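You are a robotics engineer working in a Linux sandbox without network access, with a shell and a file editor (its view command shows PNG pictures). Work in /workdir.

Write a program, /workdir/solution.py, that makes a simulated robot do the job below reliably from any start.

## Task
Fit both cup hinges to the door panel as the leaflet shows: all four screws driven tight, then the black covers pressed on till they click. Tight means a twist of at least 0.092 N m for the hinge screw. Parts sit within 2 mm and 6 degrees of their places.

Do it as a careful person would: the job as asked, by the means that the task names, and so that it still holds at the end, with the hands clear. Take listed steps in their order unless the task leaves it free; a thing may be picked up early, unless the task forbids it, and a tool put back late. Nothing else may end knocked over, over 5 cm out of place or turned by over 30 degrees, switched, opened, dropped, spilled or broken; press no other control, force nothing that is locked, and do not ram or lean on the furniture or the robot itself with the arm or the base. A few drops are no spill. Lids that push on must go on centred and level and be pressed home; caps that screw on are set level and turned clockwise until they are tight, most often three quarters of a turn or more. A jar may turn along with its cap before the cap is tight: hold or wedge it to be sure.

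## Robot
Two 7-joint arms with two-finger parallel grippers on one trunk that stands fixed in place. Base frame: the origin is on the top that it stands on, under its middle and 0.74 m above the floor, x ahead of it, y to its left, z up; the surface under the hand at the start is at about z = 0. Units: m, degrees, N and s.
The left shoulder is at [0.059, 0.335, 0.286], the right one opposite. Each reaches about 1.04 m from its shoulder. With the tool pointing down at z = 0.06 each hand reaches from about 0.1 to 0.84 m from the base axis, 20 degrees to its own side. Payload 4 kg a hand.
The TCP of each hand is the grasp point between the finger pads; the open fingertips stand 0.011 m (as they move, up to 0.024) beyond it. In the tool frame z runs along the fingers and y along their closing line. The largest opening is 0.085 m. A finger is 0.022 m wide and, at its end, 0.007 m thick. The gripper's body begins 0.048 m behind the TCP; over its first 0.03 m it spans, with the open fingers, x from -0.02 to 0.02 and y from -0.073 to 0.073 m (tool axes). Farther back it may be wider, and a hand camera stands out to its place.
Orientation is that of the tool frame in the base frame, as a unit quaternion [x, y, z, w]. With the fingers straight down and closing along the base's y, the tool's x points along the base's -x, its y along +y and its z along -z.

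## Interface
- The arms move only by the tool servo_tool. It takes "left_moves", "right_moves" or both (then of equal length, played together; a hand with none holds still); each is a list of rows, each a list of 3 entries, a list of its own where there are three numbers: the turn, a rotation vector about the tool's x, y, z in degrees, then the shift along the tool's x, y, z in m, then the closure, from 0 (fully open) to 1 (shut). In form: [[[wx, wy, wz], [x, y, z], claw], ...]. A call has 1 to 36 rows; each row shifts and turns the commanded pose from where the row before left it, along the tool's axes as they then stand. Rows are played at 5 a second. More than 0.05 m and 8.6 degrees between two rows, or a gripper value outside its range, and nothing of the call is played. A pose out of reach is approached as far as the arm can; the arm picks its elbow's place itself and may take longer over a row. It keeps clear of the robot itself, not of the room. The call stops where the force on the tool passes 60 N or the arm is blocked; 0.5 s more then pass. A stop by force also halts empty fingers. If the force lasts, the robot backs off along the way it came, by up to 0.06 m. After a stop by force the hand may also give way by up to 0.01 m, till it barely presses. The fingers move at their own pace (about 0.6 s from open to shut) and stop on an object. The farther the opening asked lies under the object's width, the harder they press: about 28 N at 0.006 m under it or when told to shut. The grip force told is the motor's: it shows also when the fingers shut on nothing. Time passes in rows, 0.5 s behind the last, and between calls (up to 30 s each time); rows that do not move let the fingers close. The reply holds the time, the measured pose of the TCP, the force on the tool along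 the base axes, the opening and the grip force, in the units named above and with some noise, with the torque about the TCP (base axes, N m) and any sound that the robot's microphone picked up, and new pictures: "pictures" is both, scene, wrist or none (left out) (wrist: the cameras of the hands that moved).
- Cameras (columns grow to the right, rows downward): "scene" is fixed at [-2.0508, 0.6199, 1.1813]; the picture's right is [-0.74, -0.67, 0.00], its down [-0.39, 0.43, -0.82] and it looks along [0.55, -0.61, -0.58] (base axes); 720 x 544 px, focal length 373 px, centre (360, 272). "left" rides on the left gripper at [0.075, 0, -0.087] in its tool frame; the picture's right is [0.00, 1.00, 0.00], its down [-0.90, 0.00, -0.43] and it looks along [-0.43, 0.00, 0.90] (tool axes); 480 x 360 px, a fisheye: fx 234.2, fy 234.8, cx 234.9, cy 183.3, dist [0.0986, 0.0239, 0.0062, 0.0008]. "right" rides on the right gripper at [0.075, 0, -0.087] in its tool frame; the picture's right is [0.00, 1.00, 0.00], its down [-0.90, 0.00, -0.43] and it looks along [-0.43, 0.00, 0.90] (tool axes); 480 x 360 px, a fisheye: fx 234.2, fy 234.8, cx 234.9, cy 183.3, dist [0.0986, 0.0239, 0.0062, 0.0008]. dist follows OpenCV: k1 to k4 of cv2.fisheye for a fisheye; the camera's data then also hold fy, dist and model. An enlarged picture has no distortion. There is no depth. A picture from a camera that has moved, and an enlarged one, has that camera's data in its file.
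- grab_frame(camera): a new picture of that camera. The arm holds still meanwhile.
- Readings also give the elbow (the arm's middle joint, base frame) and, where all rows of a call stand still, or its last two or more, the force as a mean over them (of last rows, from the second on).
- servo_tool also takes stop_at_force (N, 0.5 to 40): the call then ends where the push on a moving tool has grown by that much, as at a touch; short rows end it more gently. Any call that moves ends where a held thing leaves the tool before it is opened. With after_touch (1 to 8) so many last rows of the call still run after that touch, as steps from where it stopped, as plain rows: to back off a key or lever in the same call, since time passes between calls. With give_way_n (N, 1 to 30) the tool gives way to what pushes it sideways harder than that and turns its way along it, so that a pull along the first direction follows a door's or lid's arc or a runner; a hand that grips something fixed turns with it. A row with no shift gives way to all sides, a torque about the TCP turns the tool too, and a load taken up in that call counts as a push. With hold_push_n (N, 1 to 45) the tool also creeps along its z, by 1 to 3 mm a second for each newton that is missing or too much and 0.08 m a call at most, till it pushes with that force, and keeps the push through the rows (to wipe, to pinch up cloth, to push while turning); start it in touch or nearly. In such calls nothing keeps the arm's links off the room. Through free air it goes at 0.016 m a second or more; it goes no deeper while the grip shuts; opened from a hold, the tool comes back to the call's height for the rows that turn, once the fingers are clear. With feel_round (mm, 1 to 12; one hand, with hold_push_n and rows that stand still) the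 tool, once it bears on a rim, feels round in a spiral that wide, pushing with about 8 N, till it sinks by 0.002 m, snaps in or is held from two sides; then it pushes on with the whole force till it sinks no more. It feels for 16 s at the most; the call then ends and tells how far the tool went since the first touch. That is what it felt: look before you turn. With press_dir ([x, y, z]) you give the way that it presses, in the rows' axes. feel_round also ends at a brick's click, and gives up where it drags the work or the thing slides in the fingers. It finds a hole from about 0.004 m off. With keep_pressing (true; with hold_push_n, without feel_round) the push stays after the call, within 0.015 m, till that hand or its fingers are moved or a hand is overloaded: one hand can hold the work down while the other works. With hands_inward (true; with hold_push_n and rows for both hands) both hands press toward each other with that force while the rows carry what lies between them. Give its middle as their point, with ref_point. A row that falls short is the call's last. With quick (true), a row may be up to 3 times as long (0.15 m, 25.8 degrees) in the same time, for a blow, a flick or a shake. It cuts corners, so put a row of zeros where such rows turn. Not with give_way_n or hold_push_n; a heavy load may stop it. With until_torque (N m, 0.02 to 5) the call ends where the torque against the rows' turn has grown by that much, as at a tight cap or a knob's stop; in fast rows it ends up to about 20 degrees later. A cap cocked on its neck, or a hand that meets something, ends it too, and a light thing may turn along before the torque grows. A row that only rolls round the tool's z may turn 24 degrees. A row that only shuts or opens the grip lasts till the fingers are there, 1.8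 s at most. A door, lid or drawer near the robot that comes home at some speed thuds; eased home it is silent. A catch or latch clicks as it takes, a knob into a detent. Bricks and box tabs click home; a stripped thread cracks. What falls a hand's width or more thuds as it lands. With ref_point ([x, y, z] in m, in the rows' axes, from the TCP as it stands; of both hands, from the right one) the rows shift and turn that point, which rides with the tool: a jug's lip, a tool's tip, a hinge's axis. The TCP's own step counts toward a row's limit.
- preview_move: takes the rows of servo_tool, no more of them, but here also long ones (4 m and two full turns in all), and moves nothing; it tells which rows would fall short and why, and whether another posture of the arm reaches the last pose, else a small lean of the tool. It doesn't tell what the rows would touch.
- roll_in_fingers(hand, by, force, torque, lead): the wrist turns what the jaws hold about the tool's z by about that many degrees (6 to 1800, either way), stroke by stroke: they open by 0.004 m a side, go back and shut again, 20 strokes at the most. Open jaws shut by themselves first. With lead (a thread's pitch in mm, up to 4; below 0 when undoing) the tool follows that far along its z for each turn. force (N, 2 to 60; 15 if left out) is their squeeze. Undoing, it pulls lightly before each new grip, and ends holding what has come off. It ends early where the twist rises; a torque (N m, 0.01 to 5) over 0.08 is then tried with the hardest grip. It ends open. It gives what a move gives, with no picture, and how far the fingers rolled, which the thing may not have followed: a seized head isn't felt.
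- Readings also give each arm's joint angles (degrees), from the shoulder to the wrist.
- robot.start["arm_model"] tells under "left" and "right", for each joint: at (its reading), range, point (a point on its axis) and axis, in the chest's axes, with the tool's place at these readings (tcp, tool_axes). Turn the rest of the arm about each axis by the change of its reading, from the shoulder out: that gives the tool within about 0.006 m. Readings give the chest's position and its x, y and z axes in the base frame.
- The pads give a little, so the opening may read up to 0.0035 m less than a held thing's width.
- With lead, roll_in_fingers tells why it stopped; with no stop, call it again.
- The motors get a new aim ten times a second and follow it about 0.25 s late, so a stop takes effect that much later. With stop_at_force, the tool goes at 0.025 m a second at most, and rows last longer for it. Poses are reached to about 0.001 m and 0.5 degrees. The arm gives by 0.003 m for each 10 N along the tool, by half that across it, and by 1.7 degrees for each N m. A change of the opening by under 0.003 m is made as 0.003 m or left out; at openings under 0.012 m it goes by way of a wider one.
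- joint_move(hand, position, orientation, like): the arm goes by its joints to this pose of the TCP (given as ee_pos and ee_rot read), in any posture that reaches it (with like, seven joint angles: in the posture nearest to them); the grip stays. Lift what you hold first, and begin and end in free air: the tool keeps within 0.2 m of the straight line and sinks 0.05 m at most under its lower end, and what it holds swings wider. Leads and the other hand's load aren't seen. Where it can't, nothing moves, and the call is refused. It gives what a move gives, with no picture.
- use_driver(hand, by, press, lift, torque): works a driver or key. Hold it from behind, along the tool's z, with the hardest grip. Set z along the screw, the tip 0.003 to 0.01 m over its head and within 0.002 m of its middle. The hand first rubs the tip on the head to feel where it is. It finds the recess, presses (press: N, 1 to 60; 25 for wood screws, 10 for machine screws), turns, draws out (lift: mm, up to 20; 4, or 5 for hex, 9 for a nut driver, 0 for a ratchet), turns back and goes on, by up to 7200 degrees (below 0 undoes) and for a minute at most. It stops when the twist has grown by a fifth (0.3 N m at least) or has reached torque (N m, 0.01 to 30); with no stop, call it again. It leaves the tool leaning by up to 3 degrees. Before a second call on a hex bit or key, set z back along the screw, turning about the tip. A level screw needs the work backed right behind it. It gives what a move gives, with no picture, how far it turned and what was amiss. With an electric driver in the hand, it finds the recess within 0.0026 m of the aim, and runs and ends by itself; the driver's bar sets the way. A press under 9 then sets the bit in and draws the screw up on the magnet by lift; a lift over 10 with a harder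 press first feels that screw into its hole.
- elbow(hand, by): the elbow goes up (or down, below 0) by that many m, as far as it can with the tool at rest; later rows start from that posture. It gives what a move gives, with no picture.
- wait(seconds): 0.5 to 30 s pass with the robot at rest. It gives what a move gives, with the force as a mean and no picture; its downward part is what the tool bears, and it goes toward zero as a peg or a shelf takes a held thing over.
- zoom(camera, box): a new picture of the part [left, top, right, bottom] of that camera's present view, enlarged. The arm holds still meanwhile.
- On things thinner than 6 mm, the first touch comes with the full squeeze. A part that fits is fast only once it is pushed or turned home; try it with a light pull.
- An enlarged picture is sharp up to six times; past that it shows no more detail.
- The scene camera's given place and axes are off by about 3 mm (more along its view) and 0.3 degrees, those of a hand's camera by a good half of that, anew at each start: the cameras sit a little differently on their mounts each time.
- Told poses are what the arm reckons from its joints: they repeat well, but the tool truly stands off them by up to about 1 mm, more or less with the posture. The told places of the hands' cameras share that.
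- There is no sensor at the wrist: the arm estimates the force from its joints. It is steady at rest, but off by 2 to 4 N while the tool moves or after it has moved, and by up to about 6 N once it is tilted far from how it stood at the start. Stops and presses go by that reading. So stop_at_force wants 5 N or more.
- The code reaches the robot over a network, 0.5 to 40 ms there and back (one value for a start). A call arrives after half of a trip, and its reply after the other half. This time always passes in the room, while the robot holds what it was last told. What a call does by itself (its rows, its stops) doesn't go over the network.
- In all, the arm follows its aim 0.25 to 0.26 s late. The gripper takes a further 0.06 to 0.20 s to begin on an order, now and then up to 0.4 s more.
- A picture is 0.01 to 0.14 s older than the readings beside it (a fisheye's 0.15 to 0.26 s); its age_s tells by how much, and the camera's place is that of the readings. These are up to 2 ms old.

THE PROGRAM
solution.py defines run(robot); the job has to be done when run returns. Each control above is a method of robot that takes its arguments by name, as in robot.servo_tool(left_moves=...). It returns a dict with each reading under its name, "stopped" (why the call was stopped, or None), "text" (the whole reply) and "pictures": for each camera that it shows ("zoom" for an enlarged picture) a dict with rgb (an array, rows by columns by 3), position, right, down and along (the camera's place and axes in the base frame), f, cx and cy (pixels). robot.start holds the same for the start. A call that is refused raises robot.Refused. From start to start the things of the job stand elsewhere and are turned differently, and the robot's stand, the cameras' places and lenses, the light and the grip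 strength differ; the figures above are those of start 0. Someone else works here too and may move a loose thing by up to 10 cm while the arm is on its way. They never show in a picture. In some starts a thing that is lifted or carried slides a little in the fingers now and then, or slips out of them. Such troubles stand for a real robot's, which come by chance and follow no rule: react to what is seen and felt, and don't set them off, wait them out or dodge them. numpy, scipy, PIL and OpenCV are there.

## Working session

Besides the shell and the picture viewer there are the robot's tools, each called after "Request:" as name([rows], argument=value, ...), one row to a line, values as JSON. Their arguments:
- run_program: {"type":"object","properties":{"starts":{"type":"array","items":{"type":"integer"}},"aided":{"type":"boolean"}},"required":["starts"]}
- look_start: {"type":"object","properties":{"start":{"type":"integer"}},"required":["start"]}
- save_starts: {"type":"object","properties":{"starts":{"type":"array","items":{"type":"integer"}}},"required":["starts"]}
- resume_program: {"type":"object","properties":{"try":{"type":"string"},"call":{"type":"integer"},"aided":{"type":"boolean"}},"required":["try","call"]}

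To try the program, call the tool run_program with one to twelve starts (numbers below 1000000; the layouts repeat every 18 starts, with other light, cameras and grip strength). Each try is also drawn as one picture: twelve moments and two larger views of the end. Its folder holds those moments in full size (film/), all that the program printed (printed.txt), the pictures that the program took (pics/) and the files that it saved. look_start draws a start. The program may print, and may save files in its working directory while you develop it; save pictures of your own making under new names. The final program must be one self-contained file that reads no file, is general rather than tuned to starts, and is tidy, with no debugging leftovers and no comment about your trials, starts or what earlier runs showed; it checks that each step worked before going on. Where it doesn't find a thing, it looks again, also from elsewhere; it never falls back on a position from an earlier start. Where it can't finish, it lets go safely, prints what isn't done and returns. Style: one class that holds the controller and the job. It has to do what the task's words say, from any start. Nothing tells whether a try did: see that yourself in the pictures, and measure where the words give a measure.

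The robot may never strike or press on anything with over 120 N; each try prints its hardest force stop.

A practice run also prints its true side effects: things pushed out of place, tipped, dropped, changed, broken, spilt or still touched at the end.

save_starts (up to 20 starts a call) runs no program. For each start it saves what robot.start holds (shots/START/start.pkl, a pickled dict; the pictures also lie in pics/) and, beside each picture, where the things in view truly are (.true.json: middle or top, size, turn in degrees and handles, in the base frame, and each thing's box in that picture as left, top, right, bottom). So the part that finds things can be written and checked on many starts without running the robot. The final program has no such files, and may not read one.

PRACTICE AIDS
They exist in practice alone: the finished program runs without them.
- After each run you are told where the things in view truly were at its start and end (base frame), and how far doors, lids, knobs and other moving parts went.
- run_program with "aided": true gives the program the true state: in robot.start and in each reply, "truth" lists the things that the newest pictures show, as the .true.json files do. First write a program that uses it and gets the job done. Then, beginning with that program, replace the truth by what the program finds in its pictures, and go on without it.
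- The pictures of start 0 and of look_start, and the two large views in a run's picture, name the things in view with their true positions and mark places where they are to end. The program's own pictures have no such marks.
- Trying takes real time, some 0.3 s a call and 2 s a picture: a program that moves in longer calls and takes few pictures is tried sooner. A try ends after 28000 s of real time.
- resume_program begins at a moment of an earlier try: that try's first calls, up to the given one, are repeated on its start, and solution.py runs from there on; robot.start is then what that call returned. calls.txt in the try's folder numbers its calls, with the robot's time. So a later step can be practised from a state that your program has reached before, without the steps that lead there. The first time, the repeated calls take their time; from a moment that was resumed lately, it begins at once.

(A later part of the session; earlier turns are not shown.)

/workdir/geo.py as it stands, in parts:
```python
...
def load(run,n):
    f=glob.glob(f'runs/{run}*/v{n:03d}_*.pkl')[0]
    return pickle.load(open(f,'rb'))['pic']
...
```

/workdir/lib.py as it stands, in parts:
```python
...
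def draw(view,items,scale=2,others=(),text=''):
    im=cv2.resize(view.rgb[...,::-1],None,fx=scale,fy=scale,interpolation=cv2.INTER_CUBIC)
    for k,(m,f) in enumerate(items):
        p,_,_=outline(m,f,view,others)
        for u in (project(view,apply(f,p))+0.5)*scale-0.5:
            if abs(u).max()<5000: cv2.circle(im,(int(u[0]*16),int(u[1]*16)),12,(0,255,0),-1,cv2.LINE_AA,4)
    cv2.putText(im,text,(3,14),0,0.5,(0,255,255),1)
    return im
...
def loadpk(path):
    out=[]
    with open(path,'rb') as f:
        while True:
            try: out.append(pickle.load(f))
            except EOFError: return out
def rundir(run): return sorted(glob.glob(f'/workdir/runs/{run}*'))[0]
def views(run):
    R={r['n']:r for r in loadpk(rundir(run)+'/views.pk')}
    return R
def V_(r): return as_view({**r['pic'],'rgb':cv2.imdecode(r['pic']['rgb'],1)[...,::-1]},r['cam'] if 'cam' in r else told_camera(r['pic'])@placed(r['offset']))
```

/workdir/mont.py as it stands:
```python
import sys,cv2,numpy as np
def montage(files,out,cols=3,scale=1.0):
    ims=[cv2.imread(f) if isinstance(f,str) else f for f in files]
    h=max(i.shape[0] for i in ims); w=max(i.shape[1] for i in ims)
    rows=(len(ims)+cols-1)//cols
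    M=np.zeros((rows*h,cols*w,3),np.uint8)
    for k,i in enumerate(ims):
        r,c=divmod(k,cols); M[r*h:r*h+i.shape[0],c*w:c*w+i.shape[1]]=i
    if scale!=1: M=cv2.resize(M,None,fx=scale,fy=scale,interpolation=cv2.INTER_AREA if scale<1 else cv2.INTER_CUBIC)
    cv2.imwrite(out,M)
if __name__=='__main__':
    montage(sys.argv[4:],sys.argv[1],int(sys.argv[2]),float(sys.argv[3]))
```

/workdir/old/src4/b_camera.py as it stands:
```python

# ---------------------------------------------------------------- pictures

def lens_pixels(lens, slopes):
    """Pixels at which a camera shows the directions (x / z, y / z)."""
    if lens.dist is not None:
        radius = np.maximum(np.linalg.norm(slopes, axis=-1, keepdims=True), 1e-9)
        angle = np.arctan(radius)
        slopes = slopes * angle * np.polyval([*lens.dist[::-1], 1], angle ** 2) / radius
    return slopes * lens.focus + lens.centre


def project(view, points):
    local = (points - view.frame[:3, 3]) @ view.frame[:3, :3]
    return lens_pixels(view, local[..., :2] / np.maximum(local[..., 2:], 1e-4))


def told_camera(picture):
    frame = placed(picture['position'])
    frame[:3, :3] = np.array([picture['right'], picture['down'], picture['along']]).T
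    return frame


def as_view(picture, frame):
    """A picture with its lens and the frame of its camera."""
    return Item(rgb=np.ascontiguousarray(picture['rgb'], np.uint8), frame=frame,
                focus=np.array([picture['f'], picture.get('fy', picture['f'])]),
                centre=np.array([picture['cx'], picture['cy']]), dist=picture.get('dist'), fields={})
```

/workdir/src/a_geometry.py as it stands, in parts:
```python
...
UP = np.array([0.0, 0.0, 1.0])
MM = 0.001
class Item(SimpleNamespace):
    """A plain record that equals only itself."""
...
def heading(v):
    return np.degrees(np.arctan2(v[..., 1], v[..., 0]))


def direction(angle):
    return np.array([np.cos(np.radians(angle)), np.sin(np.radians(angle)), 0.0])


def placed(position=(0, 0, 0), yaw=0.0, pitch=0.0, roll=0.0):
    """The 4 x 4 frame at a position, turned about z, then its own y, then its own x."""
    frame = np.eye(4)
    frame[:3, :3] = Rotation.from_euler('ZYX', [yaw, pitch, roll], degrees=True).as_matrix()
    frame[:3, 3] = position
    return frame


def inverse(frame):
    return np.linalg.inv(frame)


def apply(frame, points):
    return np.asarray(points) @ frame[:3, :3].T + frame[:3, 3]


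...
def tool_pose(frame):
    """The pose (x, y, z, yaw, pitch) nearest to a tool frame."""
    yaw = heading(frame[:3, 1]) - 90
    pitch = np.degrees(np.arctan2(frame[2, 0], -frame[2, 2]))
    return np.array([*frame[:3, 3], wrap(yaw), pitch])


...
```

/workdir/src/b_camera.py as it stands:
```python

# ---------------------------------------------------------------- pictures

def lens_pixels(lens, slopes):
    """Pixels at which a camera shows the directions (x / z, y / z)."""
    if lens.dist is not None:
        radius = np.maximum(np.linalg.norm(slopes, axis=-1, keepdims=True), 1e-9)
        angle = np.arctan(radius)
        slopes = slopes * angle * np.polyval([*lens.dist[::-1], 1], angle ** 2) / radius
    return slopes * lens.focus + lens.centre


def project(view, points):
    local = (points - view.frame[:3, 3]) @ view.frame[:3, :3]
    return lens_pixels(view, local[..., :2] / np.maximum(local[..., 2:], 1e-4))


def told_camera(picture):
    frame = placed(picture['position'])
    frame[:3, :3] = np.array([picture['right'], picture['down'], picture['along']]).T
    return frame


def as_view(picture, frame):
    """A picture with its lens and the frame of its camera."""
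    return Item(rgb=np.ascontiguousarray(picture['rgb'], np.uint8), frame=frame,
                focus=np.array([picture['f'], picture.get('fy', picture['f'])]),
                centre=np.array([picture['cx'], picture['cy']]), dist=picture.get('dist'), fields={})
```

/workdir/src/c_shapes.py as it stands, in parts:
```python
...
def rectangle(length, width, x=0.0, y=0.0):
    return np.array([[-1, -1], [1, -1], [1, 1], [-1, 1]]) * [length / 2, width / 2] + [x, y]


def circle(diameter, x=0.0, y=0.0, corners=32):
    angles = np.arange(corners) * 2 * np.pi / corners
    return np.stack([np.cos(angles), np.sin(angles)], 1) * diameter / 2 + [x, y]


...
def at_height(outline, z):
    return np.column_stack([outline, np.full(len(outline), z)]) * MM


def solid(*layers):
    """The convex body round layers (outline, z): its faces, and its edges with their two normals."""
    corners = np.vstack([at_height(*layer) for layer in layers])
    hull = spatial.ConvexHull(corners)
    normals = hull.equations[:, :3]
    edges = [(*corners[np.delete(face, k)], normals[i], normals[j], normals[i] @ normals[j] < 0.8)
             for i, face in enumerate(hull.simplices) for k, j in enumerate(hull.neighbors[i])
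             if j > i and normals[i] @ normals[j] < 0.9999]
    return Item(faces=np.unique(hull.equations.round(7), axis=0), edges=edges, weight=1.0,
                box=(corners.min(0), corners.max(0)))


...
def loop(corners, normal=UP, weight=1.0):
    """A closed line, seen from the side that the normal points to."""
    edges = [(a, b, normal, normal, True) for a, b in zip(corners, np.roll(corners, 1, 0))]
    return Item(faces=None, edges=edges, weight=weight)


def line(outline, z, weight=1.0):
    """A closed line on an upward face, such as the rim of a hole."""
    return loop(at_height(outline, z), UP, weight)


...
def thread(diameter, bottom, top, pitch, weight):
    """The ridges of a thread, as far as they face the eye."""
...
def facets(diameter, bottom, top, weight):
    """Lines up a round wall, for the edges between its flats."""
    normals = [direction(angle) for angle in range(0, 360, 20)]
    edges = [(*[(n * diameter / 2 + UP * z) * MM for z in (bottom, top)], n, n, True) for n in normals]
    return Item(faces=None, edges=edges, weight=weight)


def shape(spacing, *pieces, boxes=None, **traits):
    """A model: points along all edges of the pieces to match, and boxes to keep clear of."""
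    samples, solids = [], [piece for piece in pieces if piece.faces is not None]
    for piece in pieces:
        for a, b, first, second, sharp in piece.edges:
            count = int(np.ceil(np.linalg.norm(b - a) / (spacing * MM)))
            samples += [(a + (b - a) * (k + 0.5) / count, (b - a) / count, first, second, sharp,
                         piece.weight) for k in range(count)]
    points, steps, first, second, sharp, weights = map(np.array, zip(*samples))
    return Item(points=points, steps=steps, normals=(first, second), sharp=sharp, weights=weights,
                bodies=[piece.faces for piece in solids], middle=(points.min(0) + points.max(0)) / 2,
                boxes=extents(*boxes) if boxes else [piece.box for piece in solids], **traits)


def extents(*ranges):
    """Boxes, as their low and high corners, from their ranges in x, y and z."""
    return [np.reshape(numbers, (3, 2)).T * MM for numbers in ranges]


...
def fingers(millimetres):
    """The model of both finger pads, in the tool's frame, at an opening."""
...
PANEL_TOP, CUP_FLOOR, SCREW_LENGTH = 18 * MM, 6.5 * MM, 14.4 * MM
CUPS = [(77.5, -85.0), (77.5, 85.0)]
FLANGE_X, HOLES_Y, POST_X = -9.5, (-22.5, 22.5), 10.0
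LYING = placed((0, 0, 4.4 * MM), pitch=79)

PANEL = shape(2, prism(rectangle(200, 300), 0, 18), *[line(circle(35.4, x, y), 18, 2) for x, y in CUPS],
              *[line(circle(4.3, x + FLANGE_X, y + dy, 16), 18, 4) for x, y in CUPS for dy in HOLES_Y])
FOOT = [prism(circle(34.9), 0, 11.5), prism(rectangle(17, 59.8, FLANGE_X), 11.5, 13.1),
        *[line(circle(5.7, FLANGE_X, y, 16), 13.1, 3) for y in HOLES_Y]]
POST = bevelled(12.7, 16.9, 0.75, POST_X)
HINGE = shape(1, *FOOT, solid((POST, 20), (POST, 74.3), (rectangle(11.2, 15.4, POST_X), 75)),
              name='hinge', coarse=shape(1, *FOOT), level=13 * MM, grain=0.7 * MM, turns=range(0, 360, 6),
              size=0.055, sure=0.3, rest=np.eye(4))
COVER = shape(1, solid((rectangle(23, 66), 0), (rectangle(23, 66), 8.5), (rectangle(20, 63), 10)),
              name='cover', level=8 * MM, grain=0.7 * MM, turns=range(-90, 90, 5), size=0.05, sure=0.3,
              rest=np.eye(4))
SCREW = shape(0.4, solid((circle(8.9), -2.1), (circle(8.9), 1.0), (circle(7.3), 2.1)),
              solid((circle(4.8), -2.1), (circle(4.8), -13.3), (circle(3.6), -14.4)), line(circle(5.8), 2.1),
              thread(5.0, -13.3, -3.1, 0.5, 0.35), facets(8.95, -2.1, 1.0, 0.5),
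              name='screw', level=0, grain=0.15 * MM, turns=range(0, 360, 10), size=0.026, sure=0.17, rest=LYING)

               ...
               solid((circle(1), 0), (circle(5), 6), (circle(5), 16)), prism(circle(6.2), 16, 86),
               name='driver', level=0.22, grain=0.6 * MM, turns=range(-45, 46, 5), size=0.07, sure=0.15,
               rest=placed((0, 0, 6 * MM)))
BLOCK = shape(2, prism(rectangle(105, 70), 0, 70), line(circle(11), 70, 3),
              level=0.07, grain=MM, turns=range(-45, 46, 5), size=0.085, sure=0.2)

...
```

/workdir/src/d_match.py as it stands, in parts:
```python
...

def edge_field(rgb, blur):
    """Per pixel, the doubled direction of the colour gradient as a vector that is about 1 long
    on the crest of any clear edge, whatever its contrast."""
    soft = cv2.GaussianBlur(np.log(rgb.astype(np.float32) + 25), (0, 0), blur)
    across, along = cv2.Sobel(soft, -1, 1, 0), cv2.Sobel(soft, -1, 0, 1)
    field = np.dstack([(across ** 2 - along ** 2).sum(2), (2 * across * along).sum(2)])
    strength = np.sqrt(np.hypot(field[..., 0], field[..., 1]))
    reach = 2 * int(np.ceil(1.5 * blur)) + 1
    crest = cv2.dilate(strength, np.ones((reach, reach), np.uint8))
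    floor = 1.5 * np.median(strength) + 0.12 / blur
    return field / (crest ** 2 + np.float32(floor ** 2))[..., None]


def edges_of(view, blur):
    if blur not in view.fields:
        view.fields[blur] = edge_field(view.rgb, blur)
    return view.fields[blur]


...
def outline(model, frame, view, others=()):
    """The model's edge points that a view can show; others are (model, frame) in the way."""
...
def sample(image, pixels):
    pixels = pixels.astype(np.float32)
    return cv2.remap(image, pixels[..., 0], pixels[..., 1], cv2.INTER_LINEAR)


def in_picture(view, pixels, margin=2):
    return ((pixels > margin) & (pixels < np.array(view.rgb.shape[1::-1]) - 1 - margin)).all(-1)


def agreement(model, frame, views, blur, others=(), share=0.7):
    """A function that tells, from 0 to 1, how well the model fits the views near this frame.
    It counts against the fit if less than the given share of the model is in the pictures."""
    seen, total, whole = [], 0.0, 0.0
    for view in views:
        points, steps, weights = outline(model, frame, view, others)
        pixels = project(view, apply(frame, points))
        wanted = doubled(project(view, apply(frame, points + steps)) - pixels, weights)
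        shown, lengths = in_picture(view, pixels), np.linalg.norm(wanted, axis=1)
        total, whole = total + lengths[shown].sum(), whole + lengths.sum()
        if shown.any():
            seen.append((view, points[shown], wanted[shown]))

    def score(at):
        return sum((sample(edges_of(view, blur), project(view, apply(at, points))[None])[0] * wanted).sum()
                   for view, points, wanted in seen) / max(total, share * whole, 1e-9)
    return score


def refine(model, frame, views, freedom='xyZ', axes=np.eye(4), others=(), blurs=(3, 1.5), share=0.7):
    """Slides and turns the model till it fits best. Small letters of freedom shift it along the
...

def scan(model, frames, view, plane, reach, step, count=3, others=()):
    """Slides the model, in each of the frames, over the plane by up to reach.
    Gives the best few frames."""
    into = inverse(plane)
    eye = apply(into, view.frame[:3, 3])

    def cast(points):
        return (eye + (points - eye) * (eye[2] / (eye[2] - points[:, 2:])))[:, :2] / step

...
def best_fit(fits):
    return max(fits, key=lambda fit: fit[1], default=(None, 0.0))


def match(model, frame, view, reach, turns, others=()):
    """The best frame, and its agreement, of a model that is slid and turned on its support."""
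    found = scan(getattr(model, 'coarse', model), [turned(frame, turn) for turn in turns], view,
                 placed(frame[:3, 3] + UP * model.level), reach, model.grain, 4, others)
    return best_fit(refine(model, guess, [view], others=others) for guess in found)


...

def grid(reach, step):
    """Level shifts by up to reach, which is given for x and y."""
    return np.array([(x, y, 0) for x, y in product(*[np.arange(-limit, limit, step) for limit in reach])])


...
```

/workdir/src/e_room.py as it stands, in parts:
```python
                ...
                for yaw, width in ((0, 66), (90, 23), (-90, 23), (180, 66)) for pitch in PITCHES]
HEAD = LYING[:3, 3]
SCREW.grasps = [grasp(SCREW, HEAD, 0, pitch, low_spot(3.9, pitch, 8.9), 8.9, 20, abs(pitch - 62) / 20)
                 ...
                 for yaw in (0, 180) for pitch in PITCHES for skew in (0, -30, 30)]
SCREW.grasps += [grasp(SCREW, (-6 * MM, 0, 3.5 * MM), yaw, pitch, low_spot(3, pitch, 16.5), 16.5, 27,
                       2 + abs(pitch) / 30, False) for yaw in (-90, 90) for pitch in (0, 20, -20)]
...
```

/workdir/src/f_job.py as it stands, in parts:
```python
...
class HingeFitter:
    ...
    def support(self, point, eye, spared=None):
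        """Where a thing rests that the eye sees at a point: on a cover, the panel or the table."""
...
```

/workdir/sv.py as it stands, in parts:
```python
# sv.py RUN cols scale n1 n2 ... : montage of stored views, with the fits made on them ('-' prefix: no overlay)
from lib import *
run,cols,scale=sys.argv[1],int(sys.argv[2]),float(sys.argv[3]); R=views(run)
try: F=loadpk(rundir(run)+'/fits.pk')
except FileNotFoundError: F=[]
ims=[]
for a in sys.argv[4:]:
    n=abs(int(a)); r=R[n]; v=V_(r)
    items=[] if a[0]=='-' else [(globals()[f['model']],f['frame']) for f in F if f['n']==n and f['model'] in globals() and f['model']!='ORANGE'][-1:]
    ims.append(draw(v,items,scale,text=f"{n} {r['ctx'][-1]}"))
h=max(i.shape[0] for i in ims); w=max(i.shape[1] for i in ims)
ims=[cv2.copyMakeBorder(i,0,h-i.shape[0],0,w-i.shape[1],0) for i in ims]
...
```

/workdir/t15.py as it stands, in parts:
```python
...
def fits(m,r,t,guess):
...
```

```bash
cd /workdir && python - <<'E'
import re
p='src/b_camera.py'; s=open(p).read()
s=s[:s.index('def as_view')]+'''def as_view(picture, frame, in_front=()):
    """A picture with its lens and the frame of its camera. The pixels that the models in front,
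    given as (model, frame), take up are marked as blind."""
    view = Item(rgb=np.ascontiguousarray(picture['rgb'], np.uint8), frame=frame,
                focus=np.array([picture['f'], picture.get('fy', picture['f'])]),
                centre=np.array([picture['cx'], picture['cy']]), dist=picture.get('dist'), fields={})
    view.blind = np.zeros(view.rgb.shape[:2], np.uint8)
    for model, place in in_front:
        for corners in model.corners:
            pixels = np.clip(project(view, apply(place, corners)), -2e4, 2e4)
            cv2.fillConvexPoly(view.blind, cv2.convexHull(pixels.astype(np.int32)), 1)
    view.blind = cv2.dilate(view.blind, np.ones((11, 11), np.uint8))
    return view
'''
open(p,'w').write(s)

p='src/c_shapes.py'; s=open(p).read()
s=s.replace("""weight=1.0,
                box=(corners.min(0), corners.max(0)))""","""weight=1.0, corners=corners)""")
s=s.replace("""                bodies=[piece.faces for piece in solids], middle=(points.min(0) + points.max(0)) / 2,
                boxes=extents(*boxes) if boxes else [piece.box for piece in solids], **traits)
""","""                bodies=[piece.faces for piece in solids], corners=[piece.corners for piece in solids],
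                middle=(points.min(0) + points.max(0)) / 2, **traits,
                boxes=extents(*boxes) or [(piece.corners.min(0), piece.corners.max(0)) for piece in solids])


def lying(model, pitch, middle, **traits):
    \"\"\"The same part at rest on another side, with its middle over the origin and in its level.\"\"\"
    rest = placed(pitch=pitch)
    centre, lowest = apply(rest, np.array(middle) * MM), apply(rest, model.points)[:, 2].min()
    rest[:3, 3] = -centre[0], -centre[1], -lowest
    return Item(**{**vars(model), 'rest': rest, 'level': centre[2] - lowest, 'coarse': model, **traits})
""")
s=s.replace("def shape(spacing, *pieces, boxes=None, **traits):","def shape(spacing, *pieces, boxes=(), **traits):")
s=s.replace("LYING = placed((0, 0, 4.4 * MM), pitch=79)\n","")
s=s.replace("""HINGE = shape(1, *FOOT, solid((POST, 20), (POST, 74.3), (rectangle(11.2, 15.4, POST_X), 75)),
""","""SPOTS = [loop(np.array([(3.65, y, z) for y, z in circle(7.5, 0, height, 16)]) * MM, direction(180)) for height in (40, 60.5)]
HINGE = shape(1, *FOOT, *SPOTS, solid((POST, 20), (POST, 74.3), (rectangle(11.2, 15.4, POST_X), 75)),
""")
s=s.replace("""COVER = shape(1,""","""FALLEN_HINGES = [lying(HINGE, 91, (3.65, 0, 35), size=0.065), lying(HINGE, -109.5, (16.35, 0, 35), size=0.065)]
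LEAN = placed((-MM, 0, 11.5 * MM), pitch=3) @ placed((MM, 0, -11.5 * MM))
COVER = shape(1,""")
s=s.replace("""thread(5.0, -13.3, -3.1, 0.5, 0.35), facets(8.95, -2.1, 1.0, 0.5),
              name='screw', level=0, grain=0.15 * MM, turns=range(0, 360, 10), size=0.026, sure=0.17, rest=LYING)""",
"""thread(5.0, -13.3, -3.1, 0.5, 0.25), facets(8.95, -2.1, 1.0, 0.5),
              name='screw', level=4 * MM, grain=0.15 * MM, turns=range(0, 360, 10), size=0.026, sure=0.1,
              rest=placed((6 * MM, 0, 4.4 * MM), pitch=79))""")
s=s.replace("level=0.22, grain","level=0.226, grain").replace("level=0.07, grain=MM, turns=range(-45, 46, 5), size=0.085, sure=0.2)","name='tool block', level=0.07, grain=MM, turns=range(-45, 46, 5), size=0.085, sure=0.2, rest=np.eye(4))")
open(p,'w').write(s)

p='src/d_match.py'; s=open(p).read()
s=s.replace("""    soft = cv2.GaussianBlur(np.log(rgb.astype(np.float32) + 25), (0, 0), blur)
""","""    light = np.log(rgb.astype(np.float32) + 25)
    soft = cv2.GaussianBlur(light, (0, 0), blur) - HP * cv2.GaussianBlur(light, (0, 0), 2 * blur)
""").replace("def edge_field(","HP = 1.0\ndef edge_field(")
s=s.replace("view.fields[blur] = edge_field(view.rgb, blur)","view.fields[blur] = edge_field(view.rgb, blur) * (1 - view.blind[..., None])")
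s=s.replace('''def in_picture(view, pixels, margin=2):
    return ((pixels > margin) & (pixels < np.array(view.rgb.shape[1::-1]) - 1 - margin)).all(-1)
''','''def in_picture(view, pixels):
    inside = ((pixels > 2) & (pixels < np.array(view.rgb.shape[1::-1]) - 3)).all(-1)
    column, row = np.moveaxis(np.where(inside[..., None], pixels, 0).astype(int), -1, 0)
    return inside & (view.blind[row, column] == 0)
''')
s=s.replace("def scan(model, frames, view, plane, reach, step, count=3, others=()):","def scan(model, frames, view, plane, reach, step, count):").replace("outline(model, frame, view, others)\n        spots","outline(model, frame, view)\n        spots")
a=s.index('def match('); b=s.index('def grid(')
s=s[:a]+'''def best_guess(model, guesses, views, freedom, blurs=(3, 1.5), **options):
    """Refines the few guesses that fit best; the middle one tells which edges can be seen."""
    score = agreement(model, guesses[len(guesses) // 2], views, blurs[0], options.get('others', ()), 0)
    return best_fit(refine(model, guess, views, freedom, blurs=blurs, **options)
                    for guess in sorted(guesses, key=score)[-4:])


def footing(model, frame):
    """The frame on its support under a thing at rest."""
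    return frame @ inverse(model.rest)


def sightings(model, point, yaw, view, reach, step, count):
    """Frames in which the model, at rest near a point of its support, might be what the view shows."""
    frames = [placed(point, yaw + turn) @ model.rest for turn in model.turns]
    return scan(getattr(model, 'coarse', model), frames, view, placed(point + UP * model.level), reach, step, count)


def match(model, frame, view, reach):
    """The best frame, and its agreement, of a model that is slid and turned on its support."""
    ground = footing(model, frame)
    guesses = sightings(model, ground[:3, 3], heading(ground[:3, 0]), view, reach, model.grain, 6)
    return best_fit(refine(model, guess, [view], blurs=(2.5, 1.5), share=model.share) for guess in guesses)


def joined(parts, middle, reach):
    """One model of the edges that several (model, frame) have within reach of a middle."""
    points, steps, first, second, sharp, weights = [np.concatenate(column) for column in zip(*[
        (apply(frame, model.points), *[vectors @ frame[:3, :3].T for vectors in (model.steps, *model.normals)],
         model.sharp, model.weights) for model, frame in parts])]
    near = np.linalg.norm((points - middle) * [1, 1, 2], axis=1) < reach
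    return Item(points=points[near], steps=steps[near], normals=(first[near], second[near]), sharp=sharp[near],
                weights=weights[near], middle=middle,
                bodies=[faces @ inverse(frame) for model, frame in parts for faces in model.bodies])


'''+s[b:]
open(p,'w').write(s)
p='src/c_shapes.py'; s=open(p).read()
s=s.replace("size=0.055, sure=0.3,","size=0.055, sure=0.3, share=0.7,").replace("size=0.05, sure=0.3,","size=0.05, sure=0.3, share=0.7,").replace("sure=0.1,","sure=0.1, share=1,").replace("sure=0.15,","sure=0.15, share=0.7,").replace("sure=0.2, rest","sure=0.2, share=0.7, rest")
open(p,'w').write(s)
p='src/e_room.py'; s=open(p).read()
s=s.replace("HEAD = LYING[:3, 3]","HEAD = SCREW.rest[:3, 3]").replace("(-6 * MM, 0, 3.5 * MM)","UP * 3.5 * MM")
open(p,'w').write(s)
p='lib.py'; s=open(p).read()
s=s[:s.index('def V_(')]+'''def V_(r,mask=True,load=False):
    front=[(fingers(round(r['opening']/MM)),r['tool'])] if mask else []
    if load and r['load']: front.append((globals()[r['load']],r['tool']@r['hold']))
    return as_view({**r['pic'],'rgb':cv2.imdecode(r['pic']['rgb'],1)[...,::-1]},r['cam'] if 'cam' in r else told_camera(r['pic'])@placed(r['offset']),front)
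RUNS=lambda p:[d[len('/workdir/runs/'):] for d in sorted(glob.glob('/workdir/runs/'+p+'*'))]
'''
open(p,'w').write(s)
E
cat > t17.py <<'E'
# close looks at loose things with the present matcher
import lib
from lib import *
from multiprocessing import Pool
def job(a):
    run,hp=a; lib.HP=hp; R=views(run); F=loadpk(rundir(run)+'/fits.pk'); out=[]
    for f in F:
        if f['ctx'][-1] not in('locate','locate_driver') or f['model'] not in ('SCREW','HINGE','COVER','DRIVER'): continue
        m=globals()[f['model']]; r=R[f['n']]; v=V_(r)
        nm={'SCREW':'hinge screw','HINGE':'cup hinge','COVER':'hinge cover','DRIVER':'electric cross screwdriver'}[f['model']]
        g=f['guess']; fr,s=match(m,g,v,.015)
        c=apply(fr,(0,0,-.00615) if m is SCREW else (0,0,0)); T=[np.array(t['centre']) for t in r['truth'] if t['name']==nm]
        e=min([np.linalg.norm((t-c)[:2]) for t in T],default=1); near=min([np.linalg.norm((t-apply(g,m.middle))[:2]) for t in T],default=1)
        out.append((f['model'],f"{run[-2:]}/{f['n']}",s,e*1000,near*1000))
    return out
if __name__=='__main__':
  for hp in eval(sys.argv[1]):
    A=sum(Pool(2).map(job,[(r,hp) for r in RUNS(sys.argv[2])]),[])
    for m in ('SCREW','HINGE','COVER','DRIVER'):
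        t=[a for a in A if a[0]==m and a[4]<20]; n=[a for a in A if a[0]==m and a[4]>=20]
        if t: print(hp,m,len(t),'score',np.percentile([a[2] for a in t],(0,10,50)).round(2),'err',np.median([a[3] for a in t]).round(2),'bad',[(a[1],round(a[2],2),round(a[3],1)) for a in t if a[3]>1.8],'mirage',sorted([(round(a[2],2),a[1]) for a in n])[::-1][:6])
E
sed -i 's/round(a\[2\],2)/round(float(a[2]),2)/g; s/round(a\[3\],1)/round(float(a[3]),1)/' t17.py; time python t17.py "(0,1.0,.7)" 020
```

```text
0 SCREW 74 score [0.13 0.19 0.23] err 0.67 bad [('36/47', 0.13, 3.1), ('42/40', 0.19, 1.8), ('44/58', 0.14, 4.6)] mirage [(0.18, '44/86'), (0.17, '44/79'), (0.16, '42/55'), (0.14, '44/87'), (0.13, '44/48'), (0.03, '44/40')]
0 HINGE 12 score [0.48 0.5  0.55] err 0.73 bad [('40/34', 0.56, 1.8)] mirage []
0 COVER 3 score [0.57 0.57 0.57] err 0.84 bad [] mirage []
0 DRIVER 2 score [0.31 0.31 0.32] err 0.88 bad [] mirage []
1.0 SCREW 74 score [0.1  0.14 0.19] err 0.65 bad [('44/46', 0.14, 2.1)] mirage [(0.16, '44/79'), (0.14, '44/86'), (0.11, '44/48'), (0.1, '44/87'), (0.08, '42/55'), (0.02, '44/40')]
1.0 HINGE 12 score [0.38 0.42 0.47] err 0.74 bad [('40/34', 0.49, 1.8)] mirage []
1.0 COVER 3 score [0.41 0.42 0.46] err 1.17 bad [] mirage []
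1.0 DRIVER 2 score [0.24 0.25 0.26] err 0.85 bad [] mirage []
0.7 SCREW 74 score [0.11 0.18 0.21] err 0.73 bad [] mirage [(0.17, '44/79'), (0.15, '44/86'), (0.12, '44/87'), (0.11, '44/48'), (0.09, '42/55'), (0.02, '44/40')]
0.7 HINGE 12 score [0.44 0.45 0.51] err 0.74 bad [] mirage []
0.7 COVER 3 score [0.49 0.49 0.52] err 1.24 bad [] mirage []
0.7 DRIVER 2 score [0.26 0.27 0.28] err 0.87 bad [] mirage []
real	1m19.388s
user	2m4.873s
sys	0m3.938s
```

```bash
cd /workdir && sed -i 's/^HP = 1.0/HP = 0.7/' src/d_match.py && cat > t18.py <<'E'
from lib import *
ims=[]
for a in sys.argv[1:]:
    st,n=a.split('/'); run=RUNS('020_start'+st)[0] if '_' not in st else st; R=views(run); f=[f for f in loadpk(rundir(run)+'/fits.pk') if f['n']==int(n)][0]
    m=globals()[f['model']]; v=V_(R[int(n)]); fr,s=match(m,f['guess'],v,.015); ims.append(draw(v,[(m,fr)],.8,text=f'{a} {s:.2f}'))
while len(ims)%3: ims.append(ims[0]*0)
cv2.imwrite('pics/m1.png',np.vstack([np.hstack(ims[k:k+3]) for k in range(0,len(ims),3)]))
E
python t18.py 44/79 44/86 44/87 44/48 42/55 36/47
```

```text
(no output)
```

View /workdir/pics/m1.png

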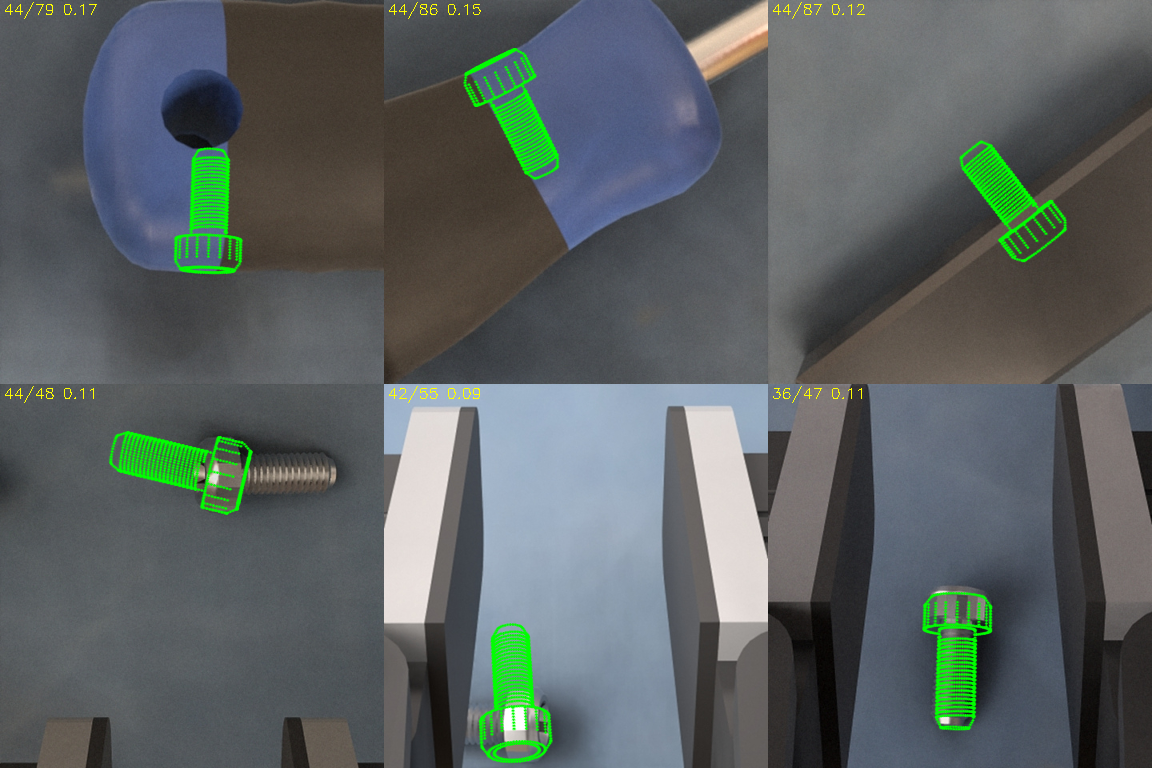

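```bash
cd /workdir && cat > t19.py <<'E'
from lib import *
from multiprocessing import Pool
def job(run):
    R=views(run); F=loadpk(rundir(run)+'/fits.pk'); out=[]
    for f in F:
        if f['ctx'][-1]!='locate' or f['model']!='SCREW': continue
        r=R[f['n']]; v=V_(r); fr,s=match(SCREW,f['guess'],v,.015)
        c=apply(fr,(0,0,-.00615)); e=min([np.linalg.norm((np.array(t['centre'])-c)[:2]) for t in r['truth'] if t['name']=='hinge screw'],default=1)
        out.append((run,f['n'],fr,s,e))
    return out
if __name__=='__main__':
    A=sum(Pool(2).map(job,RUNS('020')),[]); pickle.dump(A,open('screwfits.pk','wb'))
E
python t19.py; cat > t20.py <<'E'
from lib import *
A=pickle.load(open('screwfits.pk','rb')); RR={r:views(r) for r in {a[0] for a in A}}
D=[(V_(RR[r][n]),fr,s,e,r,n) for r,n,fr,s,e in A]
def busy(v,fr,blur):
    g=cv2.GaussianBlur(np.log(v.rgb.astype(np.float32).mean(2)+25),(0,0),blur); m=np.hypot(cv2.Sobel(g,-1,1,0),cv2.Sobel(g,-1,0,1))
    inside=np.vstack([at_height(circle(2,corners=4),z) for z in np.arange(-13,1,.25)])
    return np.median(sample(m,project(v,apply(fr,inside))[None])),np.median(m)
for b in (1,1.5):
    X=np.array([(*busy(v,fr,b),e) for v,fr,s,e,_,_ in D]); t=X[:,2]<.0018
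    print(b,'abs true',np.sort(X[t,0])[[0,1,5,30]].round(2),'false',np.sort(X[~t,0]).round(2),'ratio true',np.sort(X[t,0]/X[t,1])[[0,1,5,30]].round(1),np.sort(X[~t,0]/X[~t,1]).round(1))
T=[d for d in D if d[3]<.0018][::2]
def mk(p):
    return shape(0.4, solid((circle(p['hd']), -2.1), (circle(p['hd']), p['hs']), (circle(p['td']), p['ht'])),
      solid((circle(p['sd']), -2.1), (circle(p['sd']), p['ts']), (circle(p['pd']), p['tz'])), line(circle(p['rd']), p['ht']),
      thread(p['sd']+.2, p['ts'], -3.1, 0.5, 0.25), facets(p['hd']+.05, -2.1, p['hs'], 0.5))
def ev(p):
    m=mk(p); return np.mean([refine(m,fr,[v],blurs=(1.5,),share=1)[1] for v,fr,*_ in T])
p=dict(hd=8.9,hs=1.0,ht=2.1,td=7.3,rd=5.8,sd=4.8,ts=-13.3,tz=-14.4,pd=3.6); best=ev(p); print(best)
for it in range(2):
    for k in p:
        for d in (.25,-.25):
            while True:
                q={**p,k:round(p[k]+d,2)}; s=ev(q)
                if s>best+.0004: p,best=q,s
                else: break
    print(p,best,flush=True)
E
time python t20.py
```

```text
1 abs true [0.12 0.13 0.23 0.31] false [0.03 0.03 0.03 0.04 0.04 0.05 0.06 0.06] ratio true [2.3 2.4 4.5 8.2] [0.8 0.8 0.9 1.  1.1 1.4 1.4 1.8]
1.5 abs true [0.11 0.11 0.17 0.25] false [0.02 0.02 0.02 0.03 0.03 0.03 0.05 0.05] ratio true [ 3.4  4.   5.7 10.3] [0.7 0.8 0.9 1.  1.1 1.6 1.6 2.5]
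0.21836724012919073
{'hd': 8.9, 'hs': 0.75, 'ht': 2.1, 'td': 7.3, 'rd': 7.05, 'sd': 4.55, 'ts': -13.3, 'tz': -14.4, 'pd': 3.6} 0.23130915394009394
{'hd': 8.9, 'hs': 0.75, 'ht': 2.1, 'td': 7.05, 'rd': 7.05, 'sd': 4.55, 'ts': -13.3, 'tz': -14.4, 'pd': 3.85} 0.23277809009651546
real	0m12.723s
user	0m12.609s
sys	0m0.304s
```

```bash
cd /workdir && python - <<'E'
from lib import *
for run in ('020_start44','020_start36'):
    R=views(run); print([(n,r['ctx'][0][:5],r['ctx'][-1][-5:]) for n,r in R.items() if r['ctx'][0] in('drive_screw',) or r['ctx'][-1] in ('stand_screw',)])
E
python sv.py 020_start44 3 .9 -104 -107 -113 -103 -119 -120
```

```text
[(53, 'stand', 'screw'), (78, 'stand', 'screw'), (85, 'stand', 'screw'), (101, 'stand', 'screw'), (102, 'drive', 'river'), (103, 'drive', '_load'), (104, 'drive', 'panel'), (105, 'drive', 'panel'), (106, 'drive', '_load'), (107, 'drive', 'panel'), (108, 'drive', 'panel'), (109, 'drive', '_load'), (110, 'drive', 'panel'), (111, 'drive', 'panel'), (112, 'drive', '_load'), (113, 'drive', 'panel'), (114, 'drive', 'panel')]
[(60, 'stand', 'screw'), (68, 'stand', 'screw'), (76, 'stand', 'screw'), (84, 'stand', 'screw'), (85, 'drive', 'river'), (86, 'drive', '_load'), (87, 'drive', 'panel'), (88, 'drive', 'panel'), (89, 'drive', '_load'), (90, 'drive', 'panel'), (91, 'drive', 'panel'), (92, 'drive', '_load'), (93, 'drive', 'panel'), (94, 'drive', 'panel'), (95, 'drive', '_load'), (96, 'drive', 'panel'), (97, 'drive', 'panel'), (98, 'drive', '_load'), (99, 'drive', 'panel'), (100, 'drive', 'panel'), (101, 'drive', '_load'), (102, 'drive', 'panel'), (103, 'drive', 'panel'), (104, 'drive', '_load'), (105, 'drive', 'panel'), (106, 'drive', 'panel'), (107, 'drive', '_load'), (108, 'drive', 'panel'), (109, 'drive', 'panel'), (110, 'drive', '_load'),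 (111, 'drive', 'panel'), (112, 'drive', 'panel'), (113, 'drive', '_load'), (114, 'drive', 'panel'), (115, 'drive', 'panel')]
```

View /workdir/pics/m1.png

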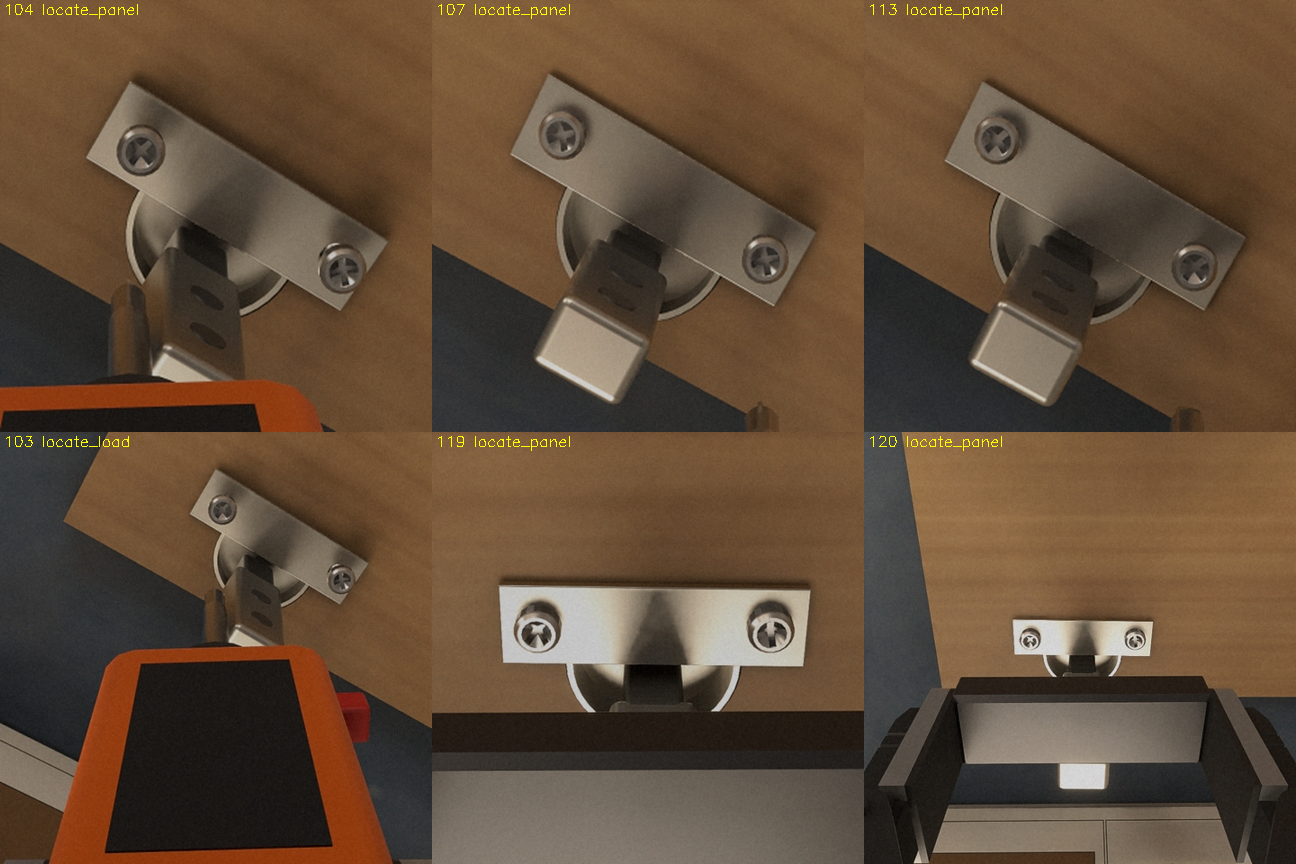

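```bash
cd /workdir && python - <<'E'
p='src/c_shapes.py'; s=open(p).read()
s=s.replace("solid((circle(8.9), -2.1), (circle(8.9), 1.0), (circle(7.3), 2.1))","solid((circle(8.9), -2.1), (circle(8.9), 0.8), (circle(7.1), 2.1))").replace("solid((circle(4.8), -2.1), (circle(4.8), -13.3), (circle(3.6), -14.4)), line(circle(5.8), 2.1),","solid((circle(4.6), -2.1), (circle(4.6), -13.3), (circle(3.8), -14.4)), line(circle(6.0), 2.1),").replace("thread(5.0,","thread(4.8,").replace("facets(8.95, -2.1, 1.0","facets(8.95, -2.1, 0.8")
open(p,'w').write(s)
E
cat > t21.py <<'E'
from lib import *
ims=[]
for run in RUNS('020'):
    R=views(run); L=open(rundir(run)+'/log.txt').read().split('\n')
    for n,r in R.items():
        if r['ctx']!=['stand_screw','locate_panel'] or R[n-1]['ctx'][-1]!='locate_load': continue
        vs=[V_(R[k],load=True) for k in (n,n+1)]; P=[t[1] for t in r['things'] if t[0]=='PANEL'][0]
        parts=[(PANEL,np.eye(4))]+[(globals()[t[0]],t[2]@LEAN if t[0]=='HINGE' else t[2]) for t in r['things'] if t[2] is not None]
        S=r['tool']@r['hold']; holes=[apply(placed((x*MM,y*MM,PANEL_TOP)),(FLANGE_X*MM,dy*MM,0)) for x,y in CUPS for dy in HOLES_Y]
        h=min(holes,key=lambda h:np.linalg.norm(apply(P,h)-S[:3,3]))
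        gs=[P@placed(g) for g in grid((.0121,.0121),1.5*MM)]
        m=joined(parts,h,.12); f1,s1=best_guess(m,gs,vs[1:],'xyZ',share=0)
        f2,s2=refine(m,f1,vs,'xyZ',share=0,blurs=(1.5,))
        m=joined(parts,h,.022); f3,s3=refine(m,f2,vs[:1],'xy',share=0)
        i=[k for k,l in enumerate(L) if f' view {n} ' in l or l.rstrip().endswith(f'view {n}')][0]; res=[]
        for l in L[i:]:
            if 'lower' in l and 'load (' in l: res.append(l.split('load (')[1].split('|')[0])
            if 'release' in l or 'TROUBLE' in l: break
        print(run[-2:],n,'yaw %.0f'%tool_pose(r['tool'])[3],*['%.2f %s'%(s,(apply(f,h)[:2]*1000).round(1)) for f,s in((f1,s1),(f2,s2),(f3,s3))],'pokes',res[:1],res[1:][-1:])
        if len(ims)<6 and n%2: ims.append(draw(vs[0],[(m,f3)],.9))
while len(ims)%3: ims.append(ims[0]*0)
cv2.imwrite('pics/m1.png',np.vstack([np.hstack(ims[k:k+3]) for k in range(0,len(ims),3)]))
E
python t21.py
```

```text
36 58 yaw -0 0.47 [373.2   8. ] 0.46 [373.3   8.1] 0.64 [373.3   8.1] pokes ['374.0 8.2 31.3'] []
36 66 yaw -60 0.36 [373.2  53.8] 0.36 [373.5  53.6] 0.64 [373.5  53.6] pokes ['373.8 53.8 34.4'] ['374.5 53.5 31.0']
36 74 yaw 1 0.38 [373.3 179.4] 0.35 [373.3 179.5] 0.45 [374.8 179.1] pokes ['375.6 179.1 31.6'] []
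36 82 yaw -28 0.41 [374.2 179.4] 0.40 [375.1 179. ] 0.65 [375.2 178.9] pokes ['374.4 224.7 31.7'] []
37 43 yaw 89 0.48 [466.8 -60.2] 0.37 [466.8 -59.8] 0.63 [466.8 -59.7] pokes ['466.3 -59.7 34.0'] ['468.0 -60.1 31.6']
37 60 yaw 29 0.35 [469.6 -15.7] 0.26 [469.7 -15.5] 0.41 [469.7 -15.1] pokes ['468.7 -16.0 34.5'] ['469.1 -14.7 31.3']
37 78 yaw -1 0.33 [471.2 109.2] 0.31 [471.1 109.3] 0.50 [472.3 109.1] pokes ['472.6 109.2 32.4'] ['473.7 108.5 33.1']
37 94 yaw 31 0.19 [484.7 117.1] 0.14 [485.  117.5] 0.15 [484.9 116.9] pokes [] []
37 98 yaw 28 0.25 [489.3 163.1] 0.17 [488.1 163.6] 0.21 [488.2 163.8] pokes [] []
37 102 yaw 28 0.20 [489.9 118.3] 0.14 [489.7 118.1] 0.13 [489.8 116.5] pokes [] []
40 50 yaw 39 0.46 [390.6  70.7] 0.47 [390.7  71. ] 0.57 [390.7  71. ] pokes ['391.0 70.8 31.6'] []
40 56 yaw -21 0.49 [390.4  70.9] 0.48 [390.7  70.9] 0.54 [390.8  70.8] pokes ['384.1 115.0 32.1'] ['384.6 114.1 33.0']
40 59 yaw 9 0.10 [403.8  70.5] 0.08 [403.2  70.5] 0.05 [404.   71.5] pokes [] []
42 60 yaw 65 0.47 [430.6 -37.7] 0.45 [430.7 -37.7] 0.60 [430.7 -37.7] pokes ['431.6 -37.8 31.7'] []
44 51 yaw 90 0.43 [364.   13.4] 0.36 [364.1  13.7] 0.57 [364.2  13.7] pokes ['363.9 13.5 34.3'] ['365.1 13.8 31.0']
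44 76 yaw -30 0.43 [365.7  13. ] 0.42 [365.8  13. ] 0.61 [365.7  13.9] pokes ['366.8 57.6 31.3'] []
44 83 yaw 30 0.40 [367.1 182.6] 0.42 [367.4 182.8] 0.61 [367.4 182.8] pokes ['368.6 183.5 31.1'] []
44 99 yaw -30 0.45 [367.6 182.9] 0.44 [367.8 182.8] 0.63 [368.  183.1] pokes ['368.1 228.2 30.8'] []
```

View /workdir/pics/m1.png

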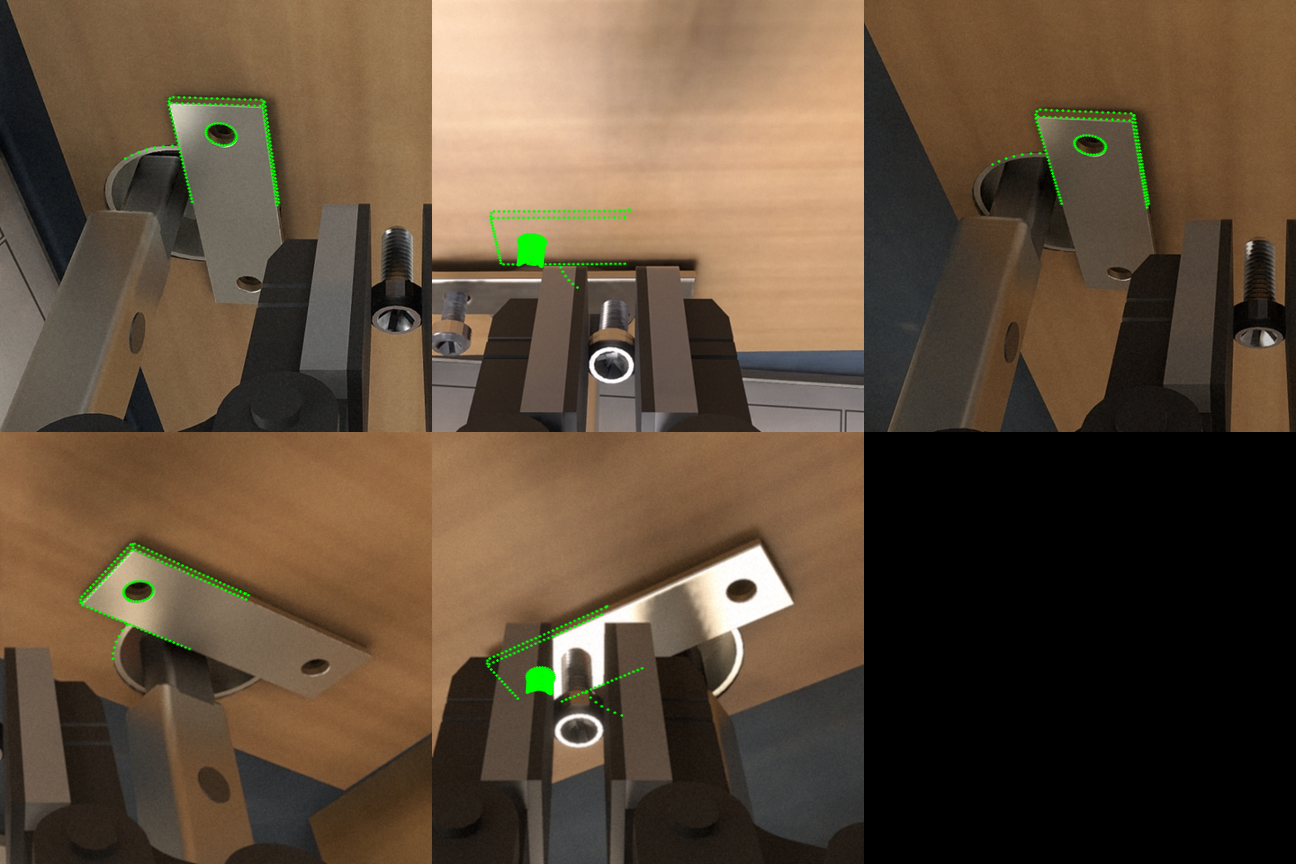

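```bash
cd /workdir && python - <<'E'
from lib import *
for n in range(18):
    T={}
    for f in glob.glob(f'shots/{n}/**/*.true.json',recursive=True):
        d=json.load(open(f)); d=d if isinstance(d,list) else d['things']
        for t in d: T[t['name']]=t
    if n<9:
        for v in pickle.load(open(f'runs/016_start{36+n}/views.pkl','rb')):
            for t in v['truth']: T[t['name']]=t
    b=T.get('tool block'); p=T.get('laminated door panel')
    if not b: print(n,'no block'); continue
    B=np.array(b['centre'])
    print(n,'block',B[:2],b['yaw'],'panel',(np.array(p['centre'])-B)[:2].round(3),[(k[:22],(np.array(t['centre'])-B*[1,1,0]).round(3).tolist(),t.get('yaw'),t.get('size') if n==0 else '') for k,t in T.items() if 'size' in t and abs(t['centre'][1]-B[1]-.1)<.2 and not any(s in k for s in('hinge','electric','tool block','lamin'))])
E
```

```text
0 block [0.38  0.333] 0.0 panel [-0.075 -0.218] [('cross screwdriver', [-0.08, 0.08, 0.015], 0.0, [0.204, 0.034, 0.031])]
1 block [0.43  0.283] 0.0 panel [-0.029 -0.234] [('cross screwdriver', [-0.08, 0.08, 0.015], 0.0, '')]
2 block [0.43  0.283] 0.0 panel [-0.081 -0.215] [('cross screwdriver', [-0.08, 0.08, 0.015], 0.0, '')]
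3 block [0.43  0.283] 0.0 panel [-0.039 -0.214] [('cross screwdriver', [-0.08, 0.08, 0.015], 0.0, '')]
4 block [0.43  0.383] 0.0 panel [-0.089 -0.206] [('cross screwdriver', [-0.08, 0.08, 0.015], 0.0, '')]
5 block [0.43  0.783] 0.0 panel [-0.071 -0.218] [('cross screwdriver', [-0.08, 0.08, 0.015], 0.0, '')]
6 block [0.43  0.283] 0.0 panel [-0.075 -0.218] [('cross screwdriver', [-0.08, 0.08, 0.015], 0.0, '')]
7 block [0.33  0.283] 0.0 panel [-0.09  -0.207] [('cross screwdriver', [-0.08, 0.08, 0.015], 0.0, '')]
8 block [0.38  0.333] 0.0 panel [-0.083 -0.21 ] [('cross screwdriver', [-0.08, 0.08, 0.015], 0.0, '')]
9 no block
10 no block
11 no block
12 block [0.43  0.283] 0.0 panel [-0.086 -0.214] []
13 no block
14 no block
15 no block
16 no block
17 no block
```

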